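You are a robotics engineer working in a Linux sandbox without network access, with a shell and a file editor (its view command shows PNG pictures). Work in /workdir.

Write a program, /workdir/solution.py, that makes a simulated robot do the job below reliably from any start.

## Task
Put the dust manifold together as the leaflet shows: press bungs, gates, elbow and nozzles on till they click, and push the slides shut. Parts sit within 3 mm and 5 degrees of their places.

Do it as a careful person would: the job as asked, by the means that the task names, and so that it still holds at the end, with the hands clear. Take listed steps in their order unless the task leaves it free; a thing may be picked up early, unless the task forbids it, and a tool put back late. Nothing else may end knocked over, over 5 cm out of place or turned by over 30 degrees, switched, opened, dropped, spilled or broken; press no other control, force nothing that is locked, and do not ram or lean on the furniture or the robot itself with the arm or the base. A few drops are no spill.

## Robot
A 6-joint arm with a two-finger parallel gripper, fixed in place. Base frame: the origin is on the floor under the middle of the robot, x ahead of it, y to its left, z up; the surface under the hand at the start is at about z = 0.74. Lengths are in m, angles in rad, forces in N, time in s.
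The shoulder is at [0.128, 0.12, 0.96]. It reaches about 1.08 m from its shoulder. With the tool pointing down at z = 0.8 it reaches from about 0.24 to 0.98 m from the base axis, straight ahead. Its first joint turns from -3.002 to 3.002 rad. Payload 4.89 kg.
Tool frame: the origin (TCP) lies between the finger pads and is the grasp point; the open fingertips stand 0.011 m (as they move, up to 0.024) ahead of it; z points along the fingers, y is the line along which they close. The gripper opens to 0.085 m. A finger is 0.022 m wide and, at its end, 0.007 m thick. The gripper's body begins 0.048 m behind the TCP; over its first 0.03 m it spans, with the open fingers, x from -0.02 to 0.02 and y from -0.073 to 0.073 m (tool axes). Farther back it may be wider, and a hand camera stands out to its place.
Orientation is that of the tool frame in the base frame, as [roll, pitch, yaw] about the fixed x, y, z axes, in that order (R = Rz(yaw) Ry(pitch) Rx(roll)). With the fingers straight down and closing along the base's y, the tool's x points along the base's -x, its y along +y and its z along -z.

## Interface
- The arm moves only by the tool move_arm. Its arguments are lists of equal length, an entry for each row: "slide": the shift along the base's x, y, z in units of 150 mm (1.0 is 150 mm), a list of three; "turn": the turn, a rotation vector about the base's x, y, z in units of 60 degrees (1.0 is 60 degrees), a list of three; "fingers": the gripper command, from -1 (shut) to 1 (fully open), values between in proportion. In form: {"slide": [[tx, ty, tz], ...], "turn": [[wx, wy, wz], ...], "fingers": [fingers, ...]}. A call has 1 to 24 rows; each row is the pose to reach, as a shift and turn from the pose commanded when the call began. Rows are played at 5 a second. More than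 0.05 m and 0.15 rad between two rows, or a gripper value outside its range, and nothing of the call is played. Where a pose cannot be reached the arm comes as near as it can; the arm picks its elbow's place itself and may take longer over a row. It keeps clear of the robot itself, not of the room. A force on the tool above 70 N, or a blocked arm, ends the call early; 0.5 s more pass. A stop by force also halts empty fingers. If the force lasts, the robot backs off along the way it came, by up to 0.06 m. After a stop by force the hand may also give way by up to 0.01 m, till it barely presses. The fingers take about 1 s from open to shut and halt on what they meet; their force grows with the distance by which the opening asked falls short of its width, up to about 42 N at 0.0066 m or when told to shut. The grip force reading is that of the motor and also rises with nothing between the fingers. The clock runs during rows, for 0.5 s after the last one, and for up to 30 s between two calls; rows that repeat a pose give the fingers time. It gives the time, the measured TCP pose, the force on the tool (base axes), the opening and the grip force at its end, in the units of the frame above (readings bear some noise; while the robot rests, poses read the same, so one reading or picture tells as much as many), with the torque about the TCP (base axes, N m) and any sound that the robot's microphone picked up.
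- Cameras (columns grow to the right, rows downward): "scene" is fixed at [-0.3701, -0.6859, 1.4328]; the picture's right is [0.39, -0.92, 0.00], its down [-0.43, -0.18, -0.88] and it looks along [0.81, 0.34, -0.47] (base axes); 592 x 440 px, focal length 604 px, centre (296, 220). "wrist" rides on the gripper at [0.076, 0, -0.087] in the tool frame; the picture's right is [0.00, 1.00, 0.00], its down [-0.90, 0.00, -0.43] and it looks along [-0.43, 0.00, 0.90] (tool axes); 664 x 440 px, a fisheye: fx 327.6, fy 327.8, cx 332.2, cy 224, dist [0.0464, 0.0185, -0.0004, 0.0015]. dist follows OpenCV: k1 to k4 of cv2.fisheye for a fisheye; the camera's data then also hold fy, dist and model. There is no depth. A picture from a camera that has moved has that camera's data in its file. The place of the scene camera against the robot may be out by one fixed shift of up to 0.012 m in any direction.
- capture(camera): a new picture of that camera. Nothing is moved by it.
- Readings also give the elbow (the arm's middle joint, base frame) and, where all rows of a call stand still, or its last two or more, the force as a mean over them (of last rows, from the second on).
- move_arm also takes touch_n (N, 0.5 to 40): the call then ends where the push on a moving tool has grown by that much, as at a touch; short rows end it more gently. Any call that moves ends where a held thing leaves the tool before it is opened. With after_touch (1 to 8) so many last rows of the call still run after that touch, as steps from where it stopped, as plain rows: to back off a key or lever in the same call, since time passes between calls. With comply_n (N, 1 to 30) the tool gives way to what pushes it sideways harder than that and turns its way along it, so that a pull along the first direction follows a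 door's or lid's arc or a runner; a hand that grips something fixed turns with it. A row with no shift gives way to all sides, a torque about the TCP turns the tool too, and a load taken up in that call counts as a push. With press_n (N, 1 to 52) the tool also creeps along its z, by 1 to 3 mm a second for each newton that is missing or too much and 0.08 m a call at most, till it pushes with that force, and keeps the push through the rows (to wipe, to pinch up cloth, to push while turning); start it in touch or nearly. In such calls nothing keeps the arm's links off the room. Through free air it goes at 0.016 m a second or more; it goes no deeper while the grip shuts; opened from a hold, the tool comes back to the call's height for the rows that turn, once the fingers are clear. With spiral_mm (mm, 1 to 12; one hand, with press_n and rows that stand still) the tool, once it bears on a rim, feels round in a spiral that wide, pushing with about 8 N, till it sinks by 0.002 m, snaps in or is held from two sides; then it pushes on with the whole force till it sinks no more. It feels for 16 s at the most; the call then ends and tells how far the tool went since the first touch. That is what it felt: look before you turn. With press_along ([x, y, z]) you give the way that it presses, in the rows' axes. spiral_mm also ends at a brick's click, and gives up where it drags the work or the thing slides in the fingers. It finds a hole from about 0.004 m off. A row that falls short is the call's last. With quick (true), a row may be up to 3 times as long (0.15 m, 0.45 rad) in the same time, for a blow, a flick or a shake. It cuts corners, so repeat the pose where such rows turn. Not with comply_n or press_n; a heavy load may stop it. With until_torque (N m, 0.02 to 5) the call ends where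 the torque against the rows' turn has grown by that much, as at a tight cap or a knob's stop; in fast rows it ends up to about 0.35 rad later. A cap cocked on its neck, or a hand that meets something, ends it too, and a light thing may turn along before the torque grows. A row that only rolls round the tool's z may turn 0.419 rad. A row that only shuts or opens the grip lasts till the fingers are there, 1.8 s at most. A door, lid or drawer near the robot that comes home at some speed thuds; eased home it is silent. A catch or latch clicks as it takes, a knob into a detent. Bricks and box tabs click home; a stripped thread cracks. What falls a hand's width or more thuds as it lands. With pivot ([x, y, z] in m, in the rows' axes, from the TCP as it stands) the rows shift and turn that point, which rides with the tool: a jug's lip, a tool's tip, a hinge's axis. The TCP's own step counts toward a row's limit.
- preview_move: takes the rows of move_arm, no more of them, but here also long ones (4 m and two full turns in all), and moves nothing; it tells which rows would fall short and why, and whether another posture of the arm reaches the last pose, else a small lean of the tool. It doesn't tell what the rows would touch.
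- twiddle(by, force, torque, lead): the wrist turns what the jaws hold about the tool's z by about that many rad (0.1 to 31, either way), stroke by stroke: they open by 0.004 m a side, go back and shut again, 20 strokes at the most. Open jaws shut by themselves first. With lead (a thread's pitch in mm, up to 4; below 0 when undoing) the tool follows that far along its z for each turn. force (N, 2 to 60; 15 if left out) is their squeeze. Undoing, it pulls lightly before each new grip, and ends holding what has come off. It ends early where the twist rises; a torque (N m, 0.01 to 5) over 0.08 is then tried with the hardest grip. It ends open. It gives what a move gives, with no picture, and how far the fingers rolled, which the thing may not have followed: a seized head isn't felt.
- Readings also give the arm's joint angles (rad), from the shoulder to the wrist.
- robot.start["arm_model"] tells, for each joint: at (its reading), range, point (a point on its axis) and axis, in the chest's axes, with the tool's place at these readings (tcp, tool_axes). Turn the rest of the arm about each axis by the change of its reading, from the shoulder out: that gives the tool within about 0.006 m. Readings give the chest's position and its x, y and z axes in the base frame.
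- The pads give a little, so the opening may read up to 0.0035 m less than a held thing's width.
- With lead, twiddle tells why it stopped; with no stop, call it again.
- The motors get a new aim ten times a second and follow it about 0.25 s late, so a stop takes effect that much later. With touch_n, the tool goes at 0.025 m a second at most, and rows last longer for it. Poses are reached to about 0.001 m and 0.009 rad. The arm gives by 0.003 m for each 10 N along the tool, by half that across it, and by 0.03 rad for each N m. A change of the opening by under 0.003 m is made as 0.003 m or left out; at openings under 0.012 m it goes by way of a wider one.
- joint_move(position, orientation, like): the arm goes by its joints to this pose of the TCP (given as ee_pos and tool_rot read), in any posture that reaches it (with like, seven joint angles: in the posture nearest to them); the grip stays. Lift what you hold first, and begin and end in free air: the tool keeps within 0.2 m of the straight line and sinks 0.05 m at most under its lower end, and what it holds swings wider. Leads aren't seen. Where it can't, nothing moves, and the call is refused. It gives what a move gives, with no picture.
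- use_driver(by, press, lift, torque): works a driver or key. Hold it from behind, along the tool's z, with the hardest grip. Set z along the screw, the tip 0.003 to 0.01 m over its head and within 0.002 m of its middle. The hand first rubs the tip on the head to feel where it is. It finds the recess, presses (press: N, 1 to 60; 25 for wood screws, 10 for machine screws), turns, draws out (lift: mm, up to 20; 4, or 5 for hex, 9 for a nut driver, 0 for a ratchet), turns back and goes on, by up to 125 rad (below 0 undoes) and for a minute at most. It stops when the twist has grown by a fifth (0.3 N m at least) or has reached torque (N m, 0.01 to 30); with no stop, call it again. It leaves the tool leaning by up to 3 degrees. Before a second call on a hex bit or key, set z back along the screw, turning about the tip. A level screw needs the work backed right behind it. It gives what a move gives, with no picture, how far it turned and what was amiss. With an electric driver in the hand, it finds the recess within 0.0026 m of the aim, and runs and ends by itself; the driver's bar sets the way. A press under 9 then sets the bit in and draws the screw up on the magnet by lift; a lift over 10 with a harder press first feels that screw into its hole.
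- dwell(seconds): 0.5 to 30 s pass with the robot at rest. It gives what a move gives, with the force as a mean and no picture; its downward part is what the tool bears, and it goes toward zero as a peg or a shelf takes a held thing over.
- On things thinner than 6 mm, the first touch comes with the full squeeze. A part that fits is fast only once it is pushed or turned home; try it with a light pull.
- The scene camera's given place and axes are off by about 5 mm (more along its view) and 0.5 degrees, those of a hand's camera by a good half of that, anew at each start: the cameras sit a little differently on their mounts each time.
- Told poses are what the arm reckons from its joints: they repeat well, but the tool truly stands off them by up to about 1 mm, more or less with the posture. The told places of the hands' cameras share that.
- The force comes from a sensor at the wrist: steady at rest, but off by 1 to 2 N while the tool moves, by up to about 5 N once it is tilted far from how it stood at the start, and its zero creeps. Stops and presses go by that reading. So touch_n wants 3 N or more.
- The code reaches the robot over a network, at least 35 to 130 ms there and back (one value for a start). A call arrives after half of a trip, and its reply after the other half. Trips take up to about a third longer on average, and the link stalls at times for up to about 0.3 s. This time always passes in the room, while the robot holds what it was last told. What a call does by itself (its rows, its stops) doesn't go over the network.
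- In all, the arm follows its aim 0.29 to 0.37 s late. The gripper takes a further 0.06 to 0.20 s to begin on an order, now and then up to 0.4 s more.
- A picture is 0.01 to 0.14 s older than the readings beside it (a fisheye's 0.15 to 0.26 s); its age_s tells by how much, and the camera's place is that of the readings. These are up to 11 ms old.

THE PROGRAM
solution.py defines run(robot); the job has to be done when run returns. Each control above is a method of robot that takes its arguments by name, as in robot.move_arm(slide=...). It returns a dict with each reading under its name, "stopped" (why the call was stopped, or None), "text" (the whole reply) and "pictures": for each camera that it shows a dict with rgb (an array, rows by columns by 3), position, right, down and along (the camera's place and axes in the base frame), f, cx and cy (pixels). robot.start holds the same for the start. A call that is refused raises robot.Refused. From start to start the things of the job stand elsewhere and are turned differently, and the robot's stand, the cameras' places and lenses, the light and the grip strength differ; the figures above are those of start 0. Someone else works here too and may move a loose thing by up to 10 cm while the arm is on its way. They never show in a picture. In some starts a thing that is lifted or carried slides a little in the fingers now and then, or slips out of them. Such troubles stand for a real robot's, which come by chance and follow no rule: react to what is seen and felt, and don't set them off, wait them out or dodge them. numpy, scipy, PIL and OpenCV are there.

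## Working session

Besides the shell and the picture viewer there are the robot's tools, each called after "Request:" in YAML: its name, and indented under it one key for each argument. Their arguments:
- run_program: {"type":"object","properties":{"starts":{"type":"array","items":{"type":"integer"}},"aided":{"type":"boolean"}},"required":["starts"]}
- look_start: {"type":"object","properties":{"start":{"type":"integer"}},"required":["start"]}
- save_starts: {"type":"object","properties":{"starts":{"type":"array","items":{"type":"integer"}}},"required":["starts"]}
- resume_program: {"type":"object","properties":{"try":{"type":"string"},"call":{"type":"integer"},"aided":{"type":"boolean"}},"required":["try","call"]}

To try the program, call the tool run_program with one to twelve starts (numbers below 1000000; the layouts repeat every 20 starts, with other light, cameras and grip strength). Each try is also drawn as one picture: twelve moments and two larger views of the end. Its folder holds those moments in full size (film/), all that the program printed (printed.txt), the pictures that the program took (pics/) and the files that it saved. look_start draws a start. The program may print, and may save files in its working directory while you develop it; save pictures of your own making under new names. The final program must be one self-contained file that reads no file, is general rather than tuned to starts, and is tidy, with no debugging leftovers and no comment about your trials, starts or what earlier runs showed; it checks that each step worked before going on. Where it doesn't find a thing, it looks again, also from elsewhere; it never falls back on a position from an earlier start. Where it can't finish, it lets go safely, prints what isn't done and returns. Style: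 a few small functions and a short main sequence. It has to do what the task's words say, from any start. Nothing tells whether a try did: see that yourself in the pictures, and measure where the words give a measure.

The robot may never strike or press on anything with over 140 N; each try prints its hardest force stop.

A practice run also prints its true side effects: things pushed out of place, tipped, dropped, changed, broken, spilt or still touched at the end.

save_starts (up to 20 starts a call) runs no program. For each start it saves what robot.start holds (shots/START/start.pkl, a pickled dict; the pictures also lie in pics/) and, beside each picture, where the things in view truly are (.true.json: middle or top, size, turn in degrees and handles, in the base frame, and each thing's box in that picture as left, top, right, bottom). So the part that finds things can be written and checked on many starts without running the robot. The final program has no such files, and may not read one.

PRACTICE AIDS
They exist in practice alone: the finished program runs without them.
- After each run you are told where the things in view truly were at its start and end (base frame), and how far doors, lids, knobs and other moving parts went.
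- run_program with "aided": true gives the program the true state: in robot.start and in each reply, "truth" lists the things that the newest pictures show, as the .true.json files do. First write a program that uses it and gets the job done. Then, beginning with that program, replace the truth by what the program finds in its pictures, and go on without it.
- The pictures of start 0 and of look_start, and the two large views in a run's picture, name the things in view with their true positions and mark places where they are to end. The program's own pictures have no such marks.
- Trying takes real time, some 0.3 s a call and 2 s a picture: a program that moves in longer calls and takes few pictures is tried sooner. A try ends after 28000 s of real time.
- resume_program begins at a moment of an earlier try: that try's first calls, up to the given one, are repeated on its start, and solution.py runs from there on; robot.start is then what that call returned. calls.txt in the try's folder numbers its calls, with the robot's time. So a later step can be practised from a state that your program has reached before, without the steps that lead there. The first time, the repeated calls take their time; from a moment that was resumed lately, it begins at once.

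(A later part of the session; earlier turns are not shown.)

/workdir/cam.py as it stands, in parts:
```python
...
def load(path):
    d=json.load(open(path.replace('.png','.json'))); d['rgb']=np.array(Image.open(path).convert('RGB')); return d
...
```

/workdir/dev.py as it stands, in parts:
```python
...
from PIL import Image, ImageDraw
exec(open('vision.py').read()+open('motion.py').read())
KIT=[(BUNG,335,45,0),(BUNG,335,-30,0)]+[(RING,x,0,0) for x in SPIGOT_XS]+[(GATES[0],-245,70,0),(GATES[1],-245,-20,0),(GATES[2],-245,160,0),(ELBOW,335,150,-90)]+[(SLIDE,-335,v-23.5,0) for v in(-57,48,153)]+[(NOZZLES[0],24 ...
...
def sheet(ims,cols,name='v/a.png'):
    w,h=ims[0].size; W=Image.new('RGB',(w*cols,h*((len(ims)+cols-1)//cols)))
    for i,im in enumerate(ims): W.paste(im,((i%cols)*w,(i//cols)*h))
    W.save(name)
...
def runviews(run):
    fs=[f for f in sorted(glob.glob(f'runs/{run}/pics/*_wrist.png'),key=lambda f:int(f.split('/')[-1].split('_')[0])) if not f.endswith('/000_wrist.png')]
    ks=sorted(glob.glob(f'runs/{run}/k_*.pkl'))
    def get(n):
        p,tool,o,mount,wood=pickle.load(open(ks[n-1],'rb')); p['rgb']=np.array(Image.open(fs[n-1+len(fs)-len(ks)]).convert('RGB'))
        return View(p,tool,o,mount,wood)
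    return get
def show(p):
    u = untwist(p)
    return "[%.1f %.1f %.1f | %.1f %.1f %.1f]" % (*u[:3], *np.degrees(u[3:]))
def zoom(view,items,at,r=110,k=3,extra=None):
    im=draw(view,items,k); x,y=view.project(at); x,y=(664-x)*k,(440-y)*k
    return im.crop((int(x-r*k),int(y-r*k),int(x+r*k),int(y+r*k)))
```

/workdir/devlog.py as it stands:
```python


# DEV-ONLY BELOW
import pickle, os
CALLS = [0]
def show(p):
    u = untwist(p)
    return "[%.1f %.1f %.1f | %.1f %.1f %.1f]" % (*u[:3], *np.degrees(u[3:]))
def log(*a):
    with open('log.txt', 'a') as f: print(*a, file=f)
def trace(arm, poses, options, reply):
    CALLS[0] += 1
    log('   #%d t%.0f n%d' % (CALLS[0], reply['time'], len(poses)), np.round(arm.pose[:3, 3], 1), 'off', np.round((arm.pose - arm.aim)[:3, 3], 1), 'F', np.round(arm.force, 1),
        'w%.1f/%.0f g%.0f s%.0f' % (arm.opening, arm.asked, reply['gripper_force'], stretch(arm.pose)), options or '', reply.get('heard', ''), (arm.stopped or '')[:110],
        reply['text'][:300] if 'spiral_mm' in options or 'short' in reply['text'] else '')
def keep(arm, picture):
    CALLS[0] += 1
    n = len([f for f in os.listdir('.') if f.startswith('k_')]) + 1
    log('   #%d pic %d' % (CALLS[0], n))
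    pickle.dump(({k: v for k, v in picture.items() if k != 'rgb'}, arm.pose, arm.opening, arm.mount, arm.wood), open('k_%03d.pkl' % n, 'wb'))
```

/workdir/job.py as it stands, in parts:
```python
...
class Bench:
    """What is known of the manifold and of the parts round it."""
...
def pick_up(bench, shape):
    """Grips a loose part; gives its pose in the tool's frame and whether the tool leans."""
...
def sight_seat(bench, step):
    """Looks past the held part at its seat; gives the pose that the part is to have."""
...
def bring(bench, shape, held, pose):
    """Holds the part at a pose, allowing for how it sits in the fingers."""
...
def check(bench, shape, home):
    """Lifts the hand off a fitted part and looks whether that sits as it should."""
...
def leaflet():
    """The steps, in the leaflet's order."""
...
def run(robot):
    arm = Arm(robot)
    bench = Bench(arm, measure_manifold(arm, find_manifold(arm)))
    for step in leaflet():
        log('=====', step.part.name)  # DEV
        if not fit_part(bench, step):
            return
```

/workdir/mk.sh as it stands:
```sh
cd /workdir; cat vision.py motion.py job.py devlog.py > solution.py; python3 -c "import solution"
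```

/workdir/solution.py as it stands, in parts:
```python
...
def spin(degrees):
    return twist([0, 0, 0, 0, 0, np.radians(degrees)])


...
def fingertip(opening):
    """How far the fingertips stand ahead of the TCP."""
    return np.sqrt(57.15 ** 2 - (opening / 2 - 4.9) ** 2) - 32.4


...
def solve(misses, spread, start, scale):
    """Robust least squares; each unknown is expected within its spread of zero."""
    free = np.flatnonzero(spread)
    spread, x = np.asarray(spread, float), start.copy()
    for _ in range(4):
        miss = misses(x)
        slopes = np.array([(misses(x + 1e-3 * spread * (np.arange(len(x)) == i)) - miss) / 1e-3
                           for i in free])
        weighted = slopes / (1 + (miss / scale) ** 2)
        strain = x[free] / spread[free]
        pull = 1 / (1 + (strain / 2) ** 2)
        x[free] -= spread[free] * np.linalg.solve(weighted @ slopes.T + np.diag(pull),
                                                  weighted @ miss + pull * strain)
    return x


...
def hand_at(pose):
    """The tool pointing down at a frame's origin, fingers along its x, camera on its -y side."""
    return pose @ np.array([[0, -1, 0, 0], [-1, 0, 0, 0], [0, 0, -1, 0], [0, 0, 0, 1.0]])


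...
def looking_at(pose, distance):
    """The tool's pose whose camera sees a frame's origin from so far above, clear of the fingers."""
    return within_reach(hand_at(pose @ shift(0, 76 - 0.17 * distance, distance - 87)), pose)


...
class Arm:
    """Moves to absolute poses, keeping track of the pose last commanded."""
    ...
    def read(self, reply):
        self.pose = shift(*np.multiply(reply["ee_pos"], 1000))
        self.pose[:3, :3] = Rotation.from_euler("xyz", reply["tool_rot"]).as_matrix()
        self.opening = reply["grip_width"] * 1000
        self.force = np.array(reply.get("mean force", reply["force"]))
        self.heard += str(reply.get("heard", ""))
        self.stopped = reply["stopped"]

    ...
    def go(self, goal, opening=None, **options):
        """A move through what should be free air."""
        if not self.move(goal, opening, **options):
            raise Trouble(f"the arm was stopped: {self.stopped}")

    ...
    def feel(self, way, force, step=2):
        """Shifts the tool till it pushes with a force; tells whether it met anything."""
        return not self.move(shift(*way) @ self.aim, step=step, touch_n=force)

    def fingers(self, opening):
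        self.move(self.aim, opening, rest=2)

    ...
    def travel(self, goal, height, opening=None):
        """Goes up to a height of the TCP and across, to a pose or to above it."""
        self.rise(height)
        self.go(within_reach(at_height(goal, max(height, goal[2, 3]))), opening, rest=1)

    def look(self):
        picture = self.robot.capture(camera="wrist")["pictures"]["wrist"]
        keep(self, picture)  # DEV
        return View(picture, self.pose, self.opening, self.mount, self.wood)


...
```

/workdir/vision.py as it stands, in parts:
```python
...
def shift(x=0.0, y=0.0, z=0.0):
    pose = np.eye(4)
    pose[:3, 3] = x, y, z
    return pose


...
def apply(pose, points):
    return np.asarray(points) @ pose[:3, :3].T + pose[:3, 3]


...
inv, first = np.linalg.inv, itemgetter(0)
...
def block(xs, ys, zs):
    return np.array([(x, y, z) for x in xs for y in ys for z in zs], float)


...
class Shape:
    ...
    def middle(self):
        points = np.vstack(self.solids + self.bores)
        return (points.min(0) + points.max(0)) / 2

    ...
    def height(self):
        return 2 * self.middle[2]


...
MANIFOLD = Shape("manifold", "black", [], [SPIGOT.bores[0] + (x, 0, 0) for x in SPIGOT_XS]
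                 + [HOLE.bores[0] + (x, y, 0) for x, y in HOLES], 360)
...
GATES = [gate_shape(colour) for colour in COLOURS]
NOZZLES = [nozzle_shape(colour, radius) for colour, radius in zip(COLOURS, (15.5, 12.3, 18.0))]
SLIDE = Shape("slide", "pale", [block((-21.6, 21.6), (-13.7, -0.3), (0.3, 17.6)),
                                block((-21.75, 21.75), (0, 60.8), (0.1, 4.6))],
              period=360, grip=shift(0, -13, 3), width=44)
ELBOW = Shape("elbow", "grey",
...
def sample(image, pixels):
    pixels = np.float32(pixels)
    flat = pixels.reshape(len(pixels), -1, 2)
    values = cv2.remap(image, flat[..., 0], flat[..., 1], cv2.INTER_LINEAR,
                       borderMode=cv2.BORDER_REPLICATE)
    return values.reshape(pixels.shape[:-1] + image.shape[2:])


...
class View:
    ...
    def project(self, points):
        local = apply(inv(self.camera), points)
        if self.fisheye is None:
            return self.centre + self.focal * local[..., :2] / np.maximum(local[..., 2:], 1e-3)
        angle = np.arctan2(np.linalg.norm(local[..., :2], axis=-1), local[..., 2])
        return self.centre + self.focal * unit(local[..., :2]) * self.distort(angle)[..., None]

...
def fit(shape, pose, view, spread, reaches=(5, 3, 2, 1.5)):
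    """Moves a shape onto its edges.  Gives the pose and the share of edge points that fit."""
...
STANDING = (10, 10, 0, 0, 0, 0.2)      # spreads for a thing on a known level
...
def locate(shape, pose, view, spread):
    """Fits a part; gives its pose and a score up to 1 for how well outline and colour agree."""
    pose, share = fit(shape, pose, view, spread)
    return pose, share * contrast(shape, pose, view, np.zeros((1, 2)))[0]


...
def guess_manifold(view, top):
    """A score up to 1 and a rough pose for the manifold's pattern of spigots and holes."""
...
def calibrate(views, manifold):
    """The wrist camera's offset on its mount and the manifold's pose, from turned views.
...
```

View /workdir/v/a.png

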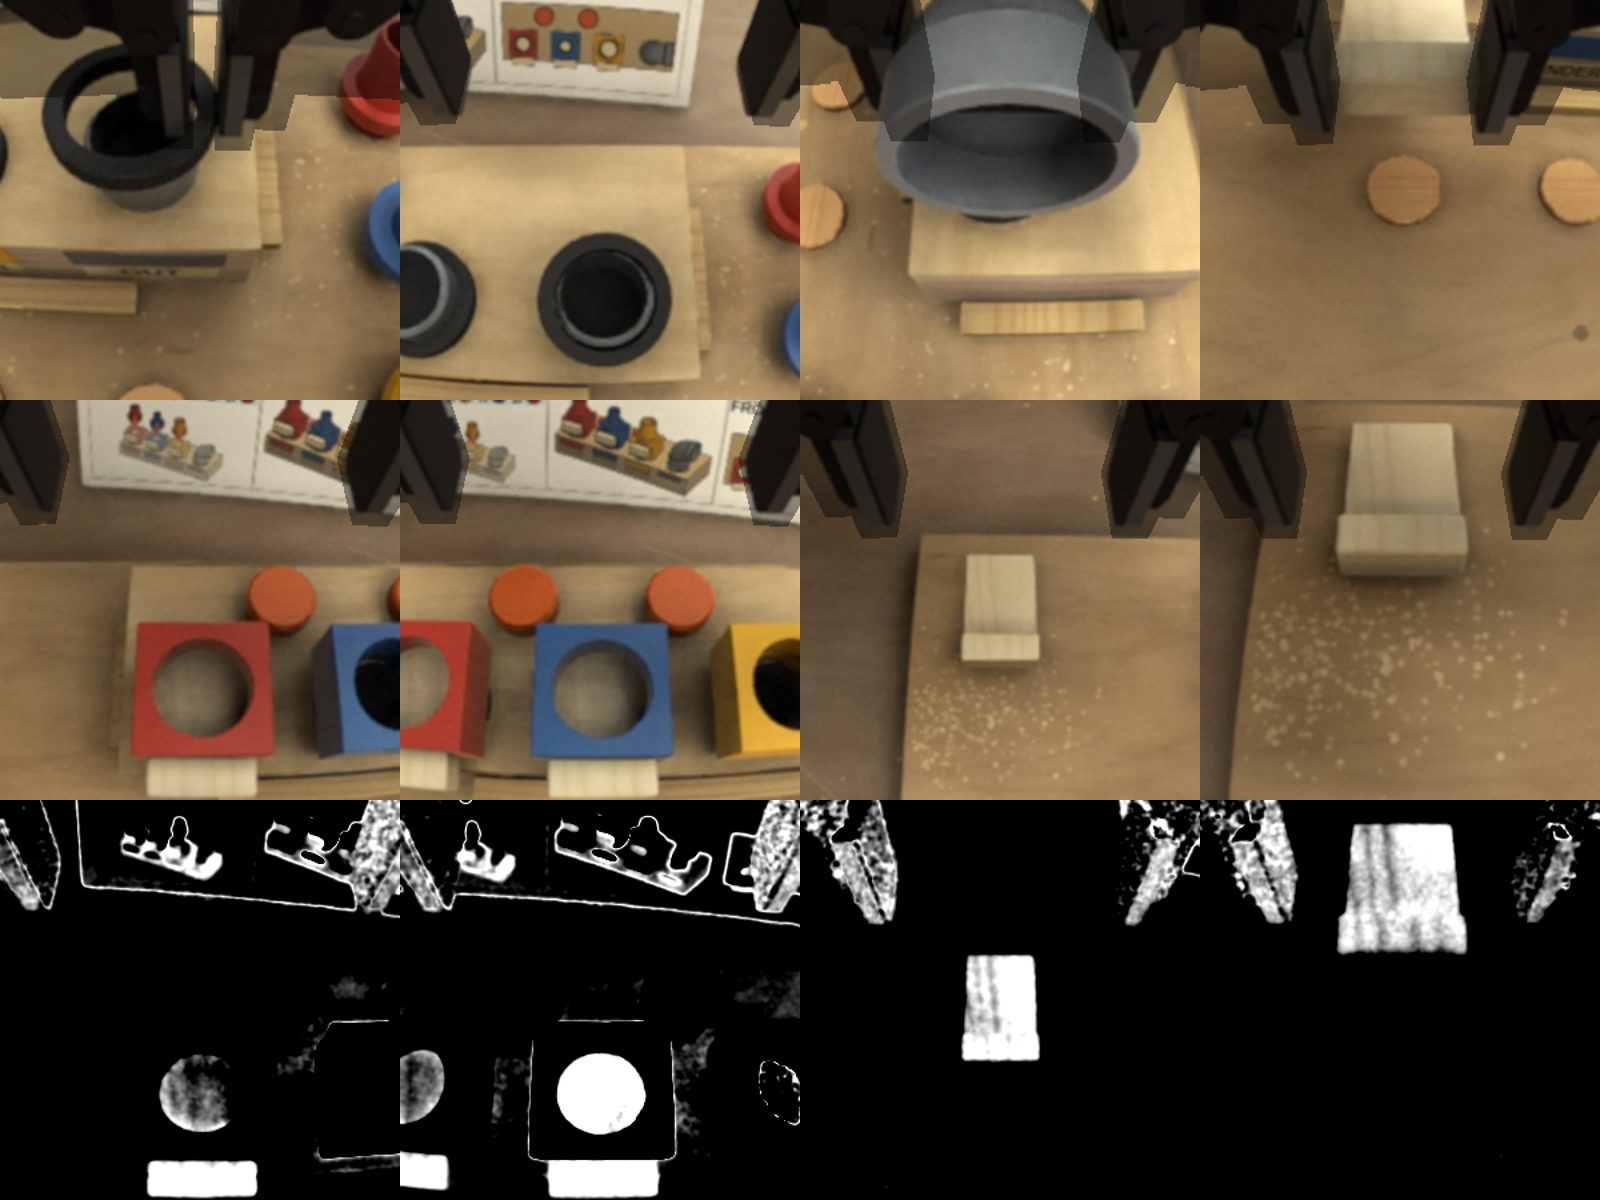

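```bash
cd /workdir; python3 - <<'E'
s=open('vision.py').read()
s=s.replace('''SLIDE = Shape("slide", "pale", [block((-21.6, 21.6), (-13.7, -0.3), (0.3, 17.6)),
                                block((-21.75, 21.75), (0, 60.8), (0.1, 4.6))],
              period=360,''','''SLIDE = Shape("slide", "pale", [block((-21.7, 21.7), (-13.7, -0.3), (17.7,)),
                                block((-21.75, 21.75), (0, 60.8), (4.6,))],    # its top faces
              period=360,''')
s=s.replace("        return 2 * self.middle[2]\n","        return np.vstack(self.solids)[:, 2].max()\n")
open('vision.py','w').write(s)
s=open('job.py').read()
s=s.replace('''    for step in leaflet():
        log('=====', step.part.name)  # DEV
''','''    for step in leaflet():
        save_state(bench, step)  # DEV
''')
open('job.py','w').write(s)
s=open('devlog.py').read()
s=s.replace("reply['text'][:300] if","reply['text'][:120].replace('\\n', ' ') if").replace("(arm.stopped or '')[:110]","(arm.stopped or '')[11:50]")
s+='''def save_state(bench, step):
    log('=====', step.part.name, 'call', CALLS[0], 'manifold', show(bench.manifold))
    pickle.dump((bench.manifold, bench.arm.mount, bench.arm.wood, bench.skyline), open('state_%d.pkl' % CALLS[0], 'wb'))
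def resumed(robot, path):
    arm = Arm(robot)
    m, arm.mount, arm.wood, skyline = pickle.load(open(path, 'rb'))
    bench = Bench(arm, m); bench.skyline = skyline
    return bench
'''
open('devlog.py','w').write(s)
E
cat > t8.py <<'E'
exec(open('dev.py').read())
g=runviews('013_start1'); vs=[g(n) for n in (2,3,4)]
m=guess_manifold(vs[2],809.5)[1]; m=fit(MANIFOLD,m,vs[2],STANDING,(9,6,4,3,2))[0]
mt,m,s=calibrate(vs,m); print(show(m),s)
v=g(69); pickle.dump((m,mt,v.wood,902.5),open('runs/013_start1/state_277.pkl','wb'))
for n,y in ((70,-176),(71,-176),(80,34),(81,34),(92,34),(93,34)):
    p,sc=locate(SLIDE,m@shift(-335,y,-50),g(n),STANDING); print(n,show(inv(m)@p),sc)
E
python3 t8.py
cat > x1.py <<'E'
def run(robot):
    bench = resumed(robot, '/workdir/runs/013_start1/state_277.pkl'); arm = bench.arm
    step = leaflet()[10]
    held, _ = pick_up(bench, SLIDE)
    home = sight_seat(bench, step); way = home[:3, 1]
    held = bring(bench, SLIDE, held, home @ shift(y=-65))
    for dx, dz in [(0, z) for z in (-1, -.5, 0, .5, 1, 1.5, 2, 2.5, 3, 3.5)] + [(x, 1.5) for x in (-2.5, -2, -1.5, -1, -.5, .5, 1, 1.5, 2, 2.5)]:
        arm.go(home @ shift(dx, -65, dz) @ inv(held), rest=1)
        a = show(inv(home) @ arm.pose @ held)
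        hit = arm.feel(8 * way, 3, step=1)
        print(dx, dz, a, hit, show(inv(home) @ arm.pose @ held), arm.force, arm.heard)
        arm.go(shift(*-6 * way) @ arm.aim)
    arm.go(home @ shift(0, -65, 1.3) @ inv(held), rest=1)
    for i in range(8):
        hit = arm.feel(10 * way, 5, step=2)
        print(hit, show(inv(home) @ arm.pose @ held), arm.force, arm.heard)
    for f in (8, 12, 16):
        hit = arm.feel(10 * way, f, step=1)
        print(f, hit, show(inv(home) @ arm.pose @ held), arm.force, arm.heard)
    arm.fingers(56); check(bench, SLIDE, home)
E
sh mk.sh; cat x1.py >> solution.py
```

```text
[661.8 -280.8 809.5 | -0.0 -0.0 -135.0] 0.9776609724047306
70 [-334.6 -176.3 -50.0 | 0.0 0.0 0.1] 0.903883928476378
71 [-335.2 -177.2 -50.0 | 0.0 0.0 0.1] 0.5447966273014362
80 [-334.9 34.1 -50.0 | 0.0 0.0 -0.1] 0.8786645017821213
81 [-335.3 34.1 -50.0 | 0.0 0.0 -0.2] 0.5721671764667218
92 [-334.8 33.8 -50.0 | 0.0 0.0 0.0] 0.8584220402542202
93 [-335.3 33.5 -50.0 | 0.0 0.0 -0.2] 0.6068007487517136
```

Request:
resume_program:
  try: "013_start1"
  call: 277

```text
start 1: the program ran to its end; ended at 536 s after 98 calls; force stops 0; side effects: none; picture: runs/014_start1/film.png
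truly, at the start (base frame, m): sealing ring middle [0.683, -0.123, 0.763], turned -135.0 degrees; sealing ring middle [0.624, -0.183, 0.763], turned -135.0 degrees; sealing ring middle [0.564, -0.242, 0.763], turned -135.0 degrees; sealing ring middle [0.505, -0.301, 0.763], turned -135.0 degrees; gate slide middle [0.939, -0.084, 0.768], turned -135.0 degrees; gate slide middle [0.865, -0.01, 0.768], turned -135.0 degrees; gate slide middle [0.791, 0.065, 0.768], turned -135.0 degrees; red gate middle [0.817, -0.089, 0.779], turned -135.0 degrees; red hose nozzle middle [0.534, -0.499, 0.789], turned -135.0 degrees; blue gate middle [0.753, -0.025, 0.779], turned -135.0 degrees; blue hose nozzle middle [0.477, -0.442, 0.789], turned -135.0 degrees; yellow gate middle [0.88, -0.152, 0.779], turned -135.0 degrees; yellow hose nozzle middle [0.421, -0.385, 0.789], turned -135.0 degrees; pipe elbow middle [0.458, -0.55, 0.797], turned 135.0 degrees; bung middle [0.389, -0.481, 0.772], turned -135.0 degrees; bung middle [0.336, -0.428, 0.772], turned -135.0 degrees
truly, at the end (base frame, m): sealing ring middle [0.633, -0.31, 0.813], turned -138.0 degrees; sealing ring middle [0.575, -0.37, 0.813], turned -136.0 degrees; sealing ring middle [0.693, -0.25, 0.813], turned -139.0 degrees; sealing ring middle [0.752, -0.192, 0.813], turned -136.0 degrees; gate slide middle [0.939, -0.084, 0.768], turned -135.0 degrees; gate slide middle [0.748, -0.186, 0.845], turned -135.0 degrees; gate slide middle [0.791, 0.064, 0.768], turned -135.0 degrees; red gate middle [0.753, -0.191, 0.839], turned -135.0 degrees; red hose nozzle middle [0.534, -0.499, 0.789], turned -135.0 degrees; blue gate middle [0.693, -0.251, 0.838], turned -135.0 degrees; blue hose nozzle middle [0.477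, -0.442, 0.789], turned -135.0 degrees; yellow gate middle [0.634, -0.31, 0.838], turned -135.0 degrees; yellow hose nozzle middle [0.421, -0.386, 0.789], turned -135.0 degrees; pipe elbow middle [0.569, -0.375, 0.855], turned -135.0 degrees; bung middle [0.704, -0.321, 0.811], turned -135.0 degrees; bung middle [0.763, -0.261, 0.811], turned -135.0 degrees
0 -1 [0.4 -64.4 -1.2 | -0.0 0.0 0.1] True [0.6 -61.6 -1.4 | -0.1 -0.0 -0.1] [-0.2  0.5 -0.7] 
0 -0.5 [0.3 -65.5 0.0 | -0.0 0.0 0.1] True [0.1 -61.5 -0.8 | -0.0 0.0 -0.1] [-0.4  0.4 -0.8] 
0 0 [0.4 -65.0 0.4 | 0.0 -0.0 0.1] True [0.0 -61.4 0.2 | 0.0 -0.0 0.1] [ 0.1  0.5 -0.8] 
0 0.5 [0.8 -65.3 0.8 | 0.0 -0.0 0.1] True [-0.1 -61.0 0.6 | 0.0 0.0 -0.1] [-0.2  0.7  0.1] 
0 1 [0.0 -65.6 0.4 | -0.0 -0.0 0.1] True [0.3 -60.5 1.1 | -0.0 -0.0 -0.1] [-0.3  0.6 -0.2] 
0 1.5 [0.2 -65.0 1.8 | -0.0 0.0 0.1] False [0.5 -57.0 1.5 | -0.0 0.1 0.1] [0.8 1.1 0. ] 
0 2 [0.2 -65.1 2.4 | -0.0 0.0 0.1] False [0.7 -57.1 1.8 | 0.0 0.1 0.2] [ 0.7  1.4 -0.7] 
0 2.5 [0.2 -64.8 2.5 | 0.0 -0.0 0.1] False [0.4 -57.1 1.9 | 0.0 0.1 0.1] [ 1.   0.8 -0.1] 
0 3 [0.2 -65.0 2.6 | 0.0 -0.0 0.1] True [-0.0 -58.9 2.1 | -0.1 -0.1 0.1] [ 0.5 -0.2 -0.8] 
0 3.5 [0.5 -65.1 3.8 | 0.0 0.0 0.1] True [0.5 -58.8 2.4 | -0.3 0.0 0.1] [ 1.  -0.2 -3.1] 
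-2.5 1.5 [-2.1 -65.5 1.0 | 0.0 -0.0 0.1] True [-2.6 -61.6 0.9 | 0.0 -0.0 0.1] [-0.1  0.9 -0.6] 
-2 1.5 [-1.9 -65.4 1.5 | 0.0 -0.0 0.1] True [-1.2 -60.6 1.2 | -0.0 -0.0 -0.1] [-0.5  0.6 -0.7] 
-1.5 1.5 [-1.4 -65.0 1.4 | 0.0 -0.1 0.1] True [-1.3 -61.1 0.9 | -0.0 -0.0 -0.1] [-0.6  0.2 -0.3] 
-1 1.5 [-0.1 -64.8 1.5 | 0.0 0.0 0.1] True [-0.6 -60.1 1.4 | 0.0 -0.1 -0.1] [ 0.   0.3 -0.5] 
-0.5 1.5 [-0.3 -65.6 1.6 | 0.0 0.0 0.1] True [-0.6 -60.2 1.0 | 0.0 0.0 0.1] [ 0.1  0.8 -0.2] 
0.5 1.5 [0.5 -65.1 1.1 | 0.0 0.0 0.1] True [0.3 -60.4 1.3 | 0.0 0.0 0.1] [-0.3  1.1  0. ] 
1 1.5 [1.3 -65.2 1.2 | 0.0 0.0 0.1] True [0.6 -60.4 1.4 | -0.1 -0.0 0.1] [-0.2  0.9 -0.3] 
1.5 1.5 [1.9 -65.7 0.9 | -0.0 -0.0 0.1] True [1.3 -60.9 0.9 | -0.1 -0.1 0.1] [ 0.1  1.  -0.4] 
2 1.5 [2.5 -64.9 1.8 | 0.0 -0.0 0.1] True [2.1 -61.7 1.2 | -0.0 -0.1 -0.1] [-0.5  0.9  0. ] 
2.5 1.5 [2.8 -65.1 1.1 | 0.0 0.0 0.1] True [2.7 -61.7 0.7 | 0.0 -0.1 -0.1] [-0.4  1.1 -0.6] 
True [0.2 -60.3 1.1 | 0.0 -0.0 -0.1] [-0.5  0.7  0.1] 
True [0.0 -60.2 1.2 | 0.0 -0.0 -0.1] [-0.1  0.6  0.2] 
True [0.0 -59.7 1.3 | 0.0 -0.0 -0.1] [ 0.1  0.2 -0.8] 
False [-0.1 -50.2 1.5 | 0.0 -0.0 0.1] [-0.3  0.5 -0.5] 
False [0.1 -40.0 1.3 | 0.0 -0.0 0.1] [-0.2  0.5  0. ] 
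False [0.1 -29.9 1.2 | 0.0 -0.0 0.1] [-0.1  0.1 -0.5] 
False [0.1 -19.9 1.3 | 0.0 0.1 0.1] [ 0.3  1.1 -0.7] 
False [-0.2 -10.4 1.0 | 0.1 -0.0 0.1] [-1.8  3.3  0.1] 
8 True [-0.3 -2.2 1.4 | -0.2 0.0 0.1] [-1.3  2.  -0.3] pop
12 True [-0.2 -1.9 2.1 | -0.3 -0.0 -0.1] [-1.5  2.3 -0.9] pop
16 True [-0.4 -1.7 2.3 | -0.4 0.0 -0.1] [-2.9  3.3  1.4] pop
```

```bash
cd /workdir; cat > x1.py <<'E'
def run(robot):
    bench = resumed(robot, '/workdir/runs/013_start1/state_277.pkl'); arm = bench.arm
    for k in (10, 11):
        step = leaflet()[k]
        held, _ = pick_up(bench, SLIDE)
        home = sight_seat(bench, step) @ shift(0.3, 0, 1.8); way = home[:3, 1]
        held = bring(bench, SLIDE, held, home @ shift(y=-65))
        for d in ((10, 15, 20) if k == 10 else (10, 15, 20, 3, 3, 3, 3, 3, 3)):
            hit = arm.feel(d * way, 3, step=1.5)
            print(hit, show(inv(home) @ arm.pose @ held), arm.force @ home[:3, :3], arm.heard)
        arm.fingers(56)
        if k == 10:
            arm.go(shift(*-28 * way) @ arm.aim); arm.fingers(14); arm.look()
            for i in range(9):
                hit = arm.feel(4 * way, 3, step=1)
                print('push', hit, (inv(home) @ arm.pose)[:3, 3].round(1) + [0, 25, 0], arm.force @ home[:3, :3], arm.heard)
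            arm.go(shift(*-5 * way) @ arm.aim)
        check(bench, SLIDE, home)
        arm.travel(looking_at(home @ shift(0, 75, 0), 150), 0, 85); arm.look()
E
sh mk.sh; cat x1.py >> solution.py
```

```text
(no output)
```

Request:
resume_program:
  try: "013_start1"
  call: 277

```text
start 1: the program crashed; ended at 421 s after 15 calls; force stops 0; side effects: none; picture: runs/015_start1/film.png
truly, at the start (base frame, m): sealing ring middle [0.683, -0.123, 0.763], turned -135.0 degrees; sealing ring middle [0.624, -0.183, 0.763], turned -135.0 degrees; sealing ring middle [0.564, -0.242, 0.763], turned -135.0 degrees; sealing ring middle [0.505, -0.301, 0.763], turned -135.0 degrees; gate slide middle [0.939, -0.084, 0.768], turned -135.0 degrees; gate slide middle [0.865, -0.01, 0.768], turned -135.0 degrees; gate slide middle [0.791, 0.065, 0.768], turned -135.0 degrees; red gate middle [0.817, -0.089, 0.779], turned -135.0 degrees; red hose nozzle middle [0.534, -0.499, 0.789], turned -135.0 degrees; blue gate middle [0.753, -0.025, 0.779], turned -135.0 degrees; blue hose nozzle middle [0.477, -0.442, 0.789], turned -135.0 degrees; yellow gate middle [0.88, -0.152, 0.779], turned -135.0 degrees; yellow hose nozzle middle [0.421, -0.385, 0.789], turned -135.0 degrees; pipe elbow middle [0.458, -0.55, 0.797], turned 135.0 degrees; bung middle [0.389, -0.481, 0.772], turned -135.0 degrees; bung middle [0.336, -0.428, 0.772], turned -135.0 degrees
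truly, at the end (base frame, m): sealing ring middle [0.633, -0.31, 0.813], turned -138.0 degrees; sealing ring middle [0.575, -0.37, 0.813], turned -136.0 degrees; sealing ring middle [0.693, -0.25, 0.813], turned -139.0 degrees; sealing ring middle [0.752, -0.192, 0.813], turned -136.0 degrees; gate slide middle [0.939, -0.084, 0.768], turned -135.0 degrees; gate slide middle [0.854, 0.002, 0.768], turned -134.0 degrees; gate slide middle [0.791, 0.064, 0.768], turned -135.0 degrees; red gate middle [0.752, -0.191, 0.838], turned -135.0 degrees; red hose nozzle middle [0.534, -0.499, 0.789], turned -135.0 degrees; blue gate middle [0.693, -0.251, 0.838], turned -135.0 degrees; blue hose nozzle middle [0.477, -0.442, 0.789], turned -135.0 degrees; yellow gate middle [0.634, -0.31, 0.838], turned -135.0 degrees; yellow hose nozzle middle [0.421, -0.386, 0.789], turned -135.0 degrees; pipe elbow middle [0.569, -0.375, 0.855], turned -135.0 degrees; dust manifold kit board middle [0.629, -0.248, 0.754], turned -135.0 degrees; manifold box middle [0.68, -0.297, 0.795], turned -135.0 degrees
Traceback (most recent call last):
  File "solution.py", line 934, in run
    home = sight_seat(bench, step) @ shift(0.3, 0, 1.8); way = home[:3, 1]
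           ~~~~~~~~~~^^^^^^^^^^^^^
  File "solution.py", line 788, in sight_seat
    arm.travel(hand_at(seat @ facing @ shift(70, 25)), carry_height(bench, step.part))
    ~~~~~~~~~~^^^^^^^^^^^^^^^^^^^^^^^^^^^^^^^^^^^^^^^^^^^^^^^^^^^^^^^^^^^^^^^^^^^^^^^^
  File "solution.py", line 561, in travel
    self.rise(height)
    ~~~~~~~~~^^^^^^^^
  File "solution.py", line 557, in rise
    self.go(within_reach(at_height(self.aim, height)), step=20)
    ~~~~~~~^^^^^^^^^^^^^^^^^^^^^^^^^^^^^^^^^^^^^^^^^^^^^^^^^^^^
  File "solution.py", line 540, in go
    raise Trouble(f"the arm was stopped: {self.stopped}")
<run_path>.Trouble: the arm was stopped: stopped in row 6: the held thing left the tool; the commanded pose is now the measured one
```

```bash
cd /workdir; python3 - <<'E'
s=open('x1.py').read()
s=s.replace('''        held, _ = pick_up(bench, SLIDE)
        home = sight_seat(bench, step) @ shift(0.3, 0, 1.8); way = home[:3, 1]
''','''        for _ in range(4):
            try:
                held, _ = pick_up(bench, SLIDE)
                home = sight_seat(bench, step) @ shift(0.3, 0, 1.8); way = home[:3, 1]
                break
            except Trouble as t:
                print(t); arm.fingers(64); bench.views = []
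''')
open('x1.py','w').write(s)
E
sh mk.sh; cat x1.py >> solution.py
```

```text
(no output)
```

Request:
resume_program:
  try: "013_start1"
  call: 277

```text
start 1: the program ran to its end; ended at 508 s after 76 calls; force stops 0; side effects: none; picture: runs/016_start1/film.png
truly, at the start (base frame, m): sealing ring middle [0.683, -0.123, 0.763], turned -135.0 degrees; sealing ring middle [0.624, -0.183, 0.763], turned -135.0 degrees; sealing ring middle [0.564, -0.242, 0.763], turned -135.0 degrees; sealing ring middle [0.505, -0.301, 0.763], turned -135.0 degrees; gate slide middle [0.939, -0.084, 0.768], turned -135.0 degrees; gate slide middle [0.865, -0.01, 0.768], turned -135.0 degrees; gate slide middle [0.791, 0.065, 0.768], turned -135.0 degrees; red gate middle [0.817, -0.089, 0.779], turned -135.0 degrees; red hose nozzle middle [0.534, -0.499, 0.789], turned -135.0 degrees; blue gate middle [0.753, -0.025, 0.779], turned -135.0 degrees; blue hose nozzle middle [0.477, -0.442, 0.789], turned -135.0 degrees; yellow gate middle [0.88, -0.152, 0.779], turned -135.0 degrees; yellow hose nozzle middle [0.421, -0.385, 0.789], turned -135.0 degrees; pipe elbow middle [0.458, -0.55, 0.797], turned 135.0 degrees; bung middle [0.389, -0.481, 0.772], turned -135.0 degrees; bung middle [0.336, -0.428, 0.772], turned -135.0 degrees
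truly, at the end (base frame, m): sealing ring middle [0.633, -0.31, 0.813], turned -138.0 degrees; sealing ring middle [0.575, -0.37, 0.813], turned -136.0 degrees; sealing ring middle [0.693, -0.25, 0.813], turned -139.0 degrees; sealing ring middle [0.752, -0.192, 0.813], turned -136.0 degrees; gate slide middle [0.681, -0.239, 0.844], turned -134.0 degrees; gate slide middle [0.748, -0.187, 0.844], turned -135.0 degrees; gate slide middle [0.791, 0.064, 0.768], turned -135.0 degrees; red gate middle [0.752, -0.191, 0.838], turned -135.0 degrees; red hose nozzle middle [0.534, -0.499, 0.789], turned -135.0 degrees; blue gate middle [0.693, -0.251, 0.838], turned -135.0 degrees; blue hose nozzle middle [0.477, -0.442, 0.789], turned -135.0 degrees; yellow gate middle [0.634, -0.31, 0.838], turned -135.0 degrees; yellow hose nozzle middle [0.421, -0.386, 0.789], turned -135.0 degrees; pipe elbow middle [0.569, -0.375, 0.855], turned -135.0 degrees; bung middle [0.704, -0.321, 0.811], turned -135.0 degrees; bung middle [0.763, -0.261, 0.811], turned -135.0 degrees
False [-0.4 -55.5 -0.4 | 0.0 0.1 -0.1] [-0.3552553  -0.20926938 -0.9       ] 
False [-0.6 -40.5 -0.5 | 0.0 0.1 -0.1] [-0.07356411 -0.35297071 -0.9       ] 
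False [-0.8 -20.6 -0.4 | -0.1 0.1 -0.0] [-1.28303135 -1.26247003 -2.7       ] 
push False [  0.  -32.2  25.1] [-0.0011423  -0.14141674 -0.3       ] 
push False [ -0.1 -27.5  25. ] [-0.49438745  0.07470641 -0.1       ] 
push False [ -0.7 -24.   25.1] [-0.42767712 -0.42082334 -0.6       ] 
push False [  0.  -19.5  25.6] [-0.49552975 -0.06671034 -0.3       ] 
push False [ -0.6 -15.8  25.7] [-0.3552553  -0.20926938 -0.2       ] 
push False [ -0.8 -11.6  25.6] [-0.14598592 -0.56452468 -0.2       ] 
push False [ 0.2 -7.2 25.6] [-0.85306964 -0.5588132  -0.4       ] 
push False [-0.4 -3.9 25.9] [-0.35297071  0.07356411 -0.4       ] 
push True [-0.6 -1.7 25.8] [-0.28854496 -0.70479912 -0.6       ] 
True [0.4 -58.3 -0.0 | -0.1 0.1 0.0] [-0.77897465 -0.63497913 -0.9       ] 
False [-0.1 -43.3 -0.1 | -0.1 0.2 0.2] [-0.56619937 -0.28181248 -0.9       ] 
True [0.2 -28.2 -0.8 | 0.0 0.2 0.1] [-1.34259962  0.49741961 -1.7       ] 
True [-0.2 -24.8 -0.7 | 0.0 0.2 0.2] [-0.35393897 -0.21148808 -1.3       ] 
False [-0.0 -22.4 -0.4 | -0.2 0.1 0.2] [-0.35702825 -1.90854154 -3.1       ] 
False [-0.2 -19.5 -0.5 | -0.2 0.1 0.2] [ 0.20814136 -2.19241355 -3.        ] 
False [-0.3 -16.5 -0.5 | -0.2 0.2 0.3] [-0.78232138 -2.47345371 -3.        ] 
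False [-0.2 -13.9 -0.6 | -0.1 0.2 0.3] [-0.92477226 -3.03888076 -3.2       ] 
True [-0.4 -12.5 -0.9 | 0.1 0.2 0.2] [-0.92039577 -0.63472169 -1.7       ]
```

```bash
cd /workdir; cat > t7.py <<'E'
exec(open('dev.py').read())
g=runviews('016_start1'); ims=[]
m=pickle.load(open('runs/013_start1/state_277.pkl','rb'))[0]
import glob
print(len(glob.glob('runs/016_start1/k_*')))
for n in (8,9,10):
    v=g(n); gate,s=fit(GATES[0],m@shift(-127,0,8),v,STANDING); print(show(inv(m)@gate),s)
    ims.append(zoom(v,[(GATES[0],gate),(SLIDE,gate@shift(0,-28,17.7))],apply(gate,[0,0,20]),110,2))
sheet(ims,3)
E
python3 t7.py; grep -v '^   #' runs/016_start1/log.txt | grep -v find | head -8;  grep -c pic runs/016_start1/log.txt; python3 -c "
import json;print([(t['name'],t['size']) for t in json.load(open('/workdir/start0/pics/000_wrist.true.json'))['things']])" 2>/dev/null || python3 -c "
import json,glob;print({t['name']:t['size'] for t in json.load(open(glob.glob('/workdir/shots/0/pics/*wrist.true.json')[0]))['things']})"
```

```text
16
[-127.0 -4.1 8.0 | 0.0 0.0 2.1] 0.075
[-127.1 1.1 8.0 | 0.0 0.0 0.6] 0.9315068493150684
[-127.6 1.4 8.0 | 0.0 0.0 0.3] 0.8021978021978022
hover slide ['[-334.7 -70.5 -50.0 | 0.0 0.0 0.1]']
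near [-335.8 -71.4 -50.0 | 0.0 0.0 -0.2] 0.57 False
seat [-1.3 0.5 0.0 | 0.0 0.0 0.5] 0.98
held [-0.1 -0.3 0.2 | 1.2 -0.1 -0.4] 0.95
check [-0.1 -1.7 0.0 | 0.0 0.0 -0.3] 0.4
hover slide ['[-334.6 34.7 -50.0 | 0.0 0.0 0.0]']
near [-335.2 33.4 -50.0 | 0.0 0.0 -0.1] 0.73 False
seat [-1.3 0.7 0.0 | 0.0 0.0 0.1] 0.93
16
{'sealing ring': [0.054, 0.054, 0.008], 'gate slide': [0.044, 0.075, 0.018], 'red gate': [0.056, 0.056, 0.04], 'red hose nozzle': [0.05, 0.05, 0.059], 'blue gate': [0.056, 0.056, 0.04], 'blue hose nozzle': [0.05, 0.05, 0.059], 'yellow gate': [0.056, 0.056, 0.04], 'yellow hose nozzle': [0.05, 0.05, 0.059], 'pipe elbow': [0.064, 0.049, 0.075], 'bung': [0.038, 0.038, 0.026]}
```

View /workdir/v/a.png

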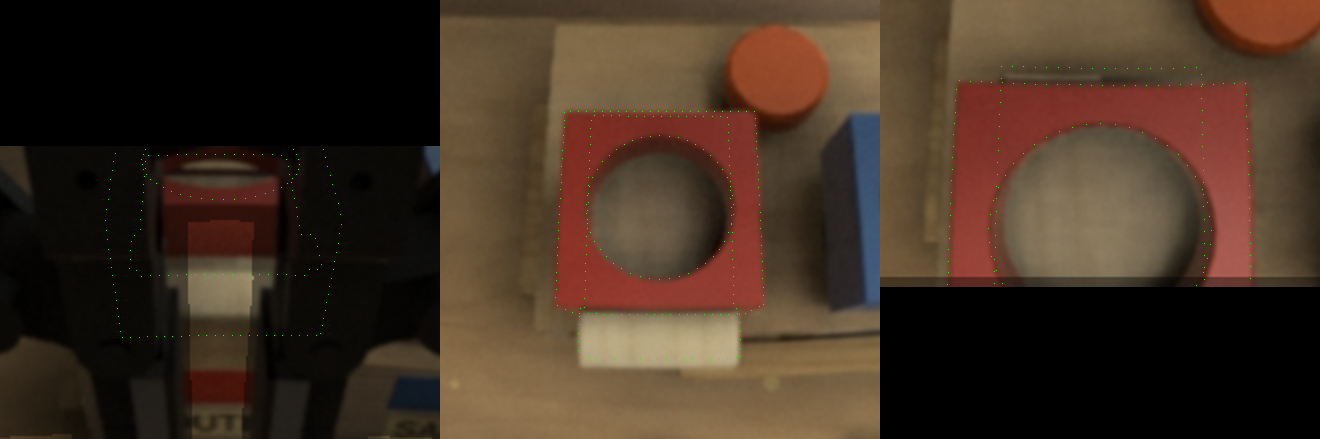

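```bash
cd /workdir; cat > t7.py <<'E'
exec(open('dev.py').read())
g=runviews('016_start1')
m=pickle.load(open('runs/013_start1/state_277.pkl','rb'))[0]
v=g(9); gate,s=fit(GATES[0],m@shift(-127,0,8),v,STANDING)
print(apply(inv(gate),v.camera[:3,3]))
ys=np.arange(-47,-24,.5)
P=np.array([[(x,y,35.7) for x in range(-12,13,2)] for y in ys])
print([(float(y),*map(int,c)) for y,c in zip(ys,sample(v.rgb,v.project(apply(gate,P))).mean(1)[:,:2])])
E
python3 t7.py
```

```text
[ -1.06320681 -39.89773271 218.07119447]
[(-47.0, 118, 96), (-46.5, 119, 96), (-46.0, 120, 97), (-45.5, 121, 99), (-45.0, 126, 105), (-44.5, 137, 117), (-44.0, 152, 134), (-43.5, 167, 150), (-43.0, 176, 159), (-42.5, 180, 163), (-42.0, 181, 165), (-41.5, 182, 166), (-41.0, 183, 167), (-40.5, 184, 167), (-40.0, 184, 168), (-39.5, 185, 168), (-39.0, 186, 168), (-38.5, 186, 168), (-38.0, 186, 168), (-37.5, 186, 168), (-37.0, 185, 167), (-36.5, 184, 166), (-36.0, 182, 165), (-35.5, 180, 163), (-35.0, 178, 161), (-34.5, 175, 158), (-34.0, 172, 156), (-33.5, 169, 152), (-33.0, 165, 148), (-32.5, 160, 143), (-32.0, 155, 138), (-31.5, 149, 133), (-31.0, 145, 128), (-30.5, 139, 122), (-30.0, 129, 112), (-29.5, 115, 95), (-29.0, 102, 75), (-28.5, 104, 62), (-28.0, 117, 58), (-27.5, 130, 58), (-27.0, 140, 59), (-26.5, 144, 60), (-26.0, 146, 60), (-25.5, 146, 60), (-25.0, 146, 60), (-24.5, 146, 60)]
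```

```bash
cd /workdir; cat > x1.py <<'E'
def run(robot):
    bench = resumed(robot, '/workdir/runs/013_start1/state_277.pkl'); arm = bench.arm
    gate = bench.manifold @ shift(-127.2, 0.8, 8)
    hand = hand_at(gate @ shift(0, -8, 26 + fingertip(71)) @ spin(90))
    arm.travel(hand, 930, 85)
    arm.go(shift(z=20) @ hand)
    print(arm.feel((0, 0, -20), 5), arm.force)
    for w in (76, 72, 69, 66, 0):
        arm.fingers(w); print(w, arm.opening, arm.force @ gate[:3, :3], arm.heard)
    arm.fingers(85)
    check(bench, SLIDE, gate @ shift(0, -28, 17.7))
E
sh mk.sh; cat x1.py >> solution.py; tail -1 runs/016_start1/calls.txt; head -1 runs/016_start1/calls.txt
```

```text
353 508.1 s capture
1 3.7 s move_arm
```

Request:
resume_program:
  try: "016_start1"
  call: 353

```text
start 1: the program ran to its end; ended at 540 s after 13 calls; force stops 0; side effects: none; picture: runs/017_start1/film.png
truly, at the start (base frame, m): sealing ring middle [0.683, -0.123, 0.763], turned -135.0 degrees; sealing ring middle [0.624, -0.183, 0.763], turned -135.0 degrees; sealing ring middle [0.564, -0.242, 0.763], turned -135.0 degrees; sealing ring middle [0.505, -0.301, 0.763], turned -135.0 degrees; gate slide middle [0.939, -0.084, 0.768], turned -135.0 degrees; gate slide middle [0.865, -0.01, 0.768], turned -135.0 degrees; gate slide middle [0.791, 0.065, 0.768], turned -135.0 degrees; red gate middle [0.817, -0.089, 0.779], turned -135.0 degrees; red hose nozzle middle [0.534, -0.499, 0.789], turned -135.0 degrees; blue gate middle [0.753, -0.025, 0.779], turned -135.0 degrees; blue hose nozzle middle [0.477, -0.442, 0.789], turned -135.0 degrees; yellow gate middle [0.88, -0.152, 0.779], turned -135.0 degrees; yellow hose nozzle middle [0.421, -0.385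, 0.789], turned -135.0 degrees; pipe elbow middle [0.458, -0.55, 0.797], turned 135.0 degrees; bung middle [0.389, -0.481, 0.772], turned -135.0 degrees; bung middle [0.336, -0.428, 0.772], turned -135.0 degrees
truly, at the end (base frame, m): sealing ring middle [0.633, -0.31, 0.813], turned -138.0 degrees; sealing ring middle [0.575, -0.37, 0.813], turned -136.0 degrees; sealing ring middle [0.693, -0.25, 0.813], turned -139.0 degrees; gate slide middle [0.681, -0.239, 0.844], turned -134.0 degrees; gate slide middle [0.748, -0.187, 0.844], turned -135.0 degrees; gate slide middle [0.791, 0.064, 0.768], turned -135.0 degrees; red gate middle [0.752, -0.191, 0.838], turned -135.0 degrees; red hose nozzle middle [0.534, -0.499, 0.789], turned -135.0 degrees; blue gate middle [0.693, -0.251, 0.838], turned -135.0 degrees; blue hose nozzle middle [0.477, -0.442, 0.789], turned -135.0 degrees; yellow gate middle [0.634, -0.31, 0.838], turned -135.0 degrees; yellow hose nozzle middle [0.421, -0.386, 0.789], turned -135.0 degrees; pipe elbow middle [0.569, -0.375, 0.855], turned -135.0 degrees; bung middle [0.704, -0.321, 0.811], turned -135.0 degrees; bung middle [0.763, -0.261, 0.811], turned -135.0 degrees; manifold box middle [0.68, -0.297, 0.795], turned -135.0 degrees
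False [0.1 0.5 0. ]
76 76.5 [-0.64339948 -0.16290215 -0.21      ] 
72 72.3 [-0.63629018 -0.25482308 -0.23      ] 
69 72.0 [-0.54424574 -0.54469861  0.06      ] 
66 72.0 [-0.4454096  -0.16281981 -0.11      ] 
0 71.5 [-0.43137333  0.09174449  0.14      ]
```

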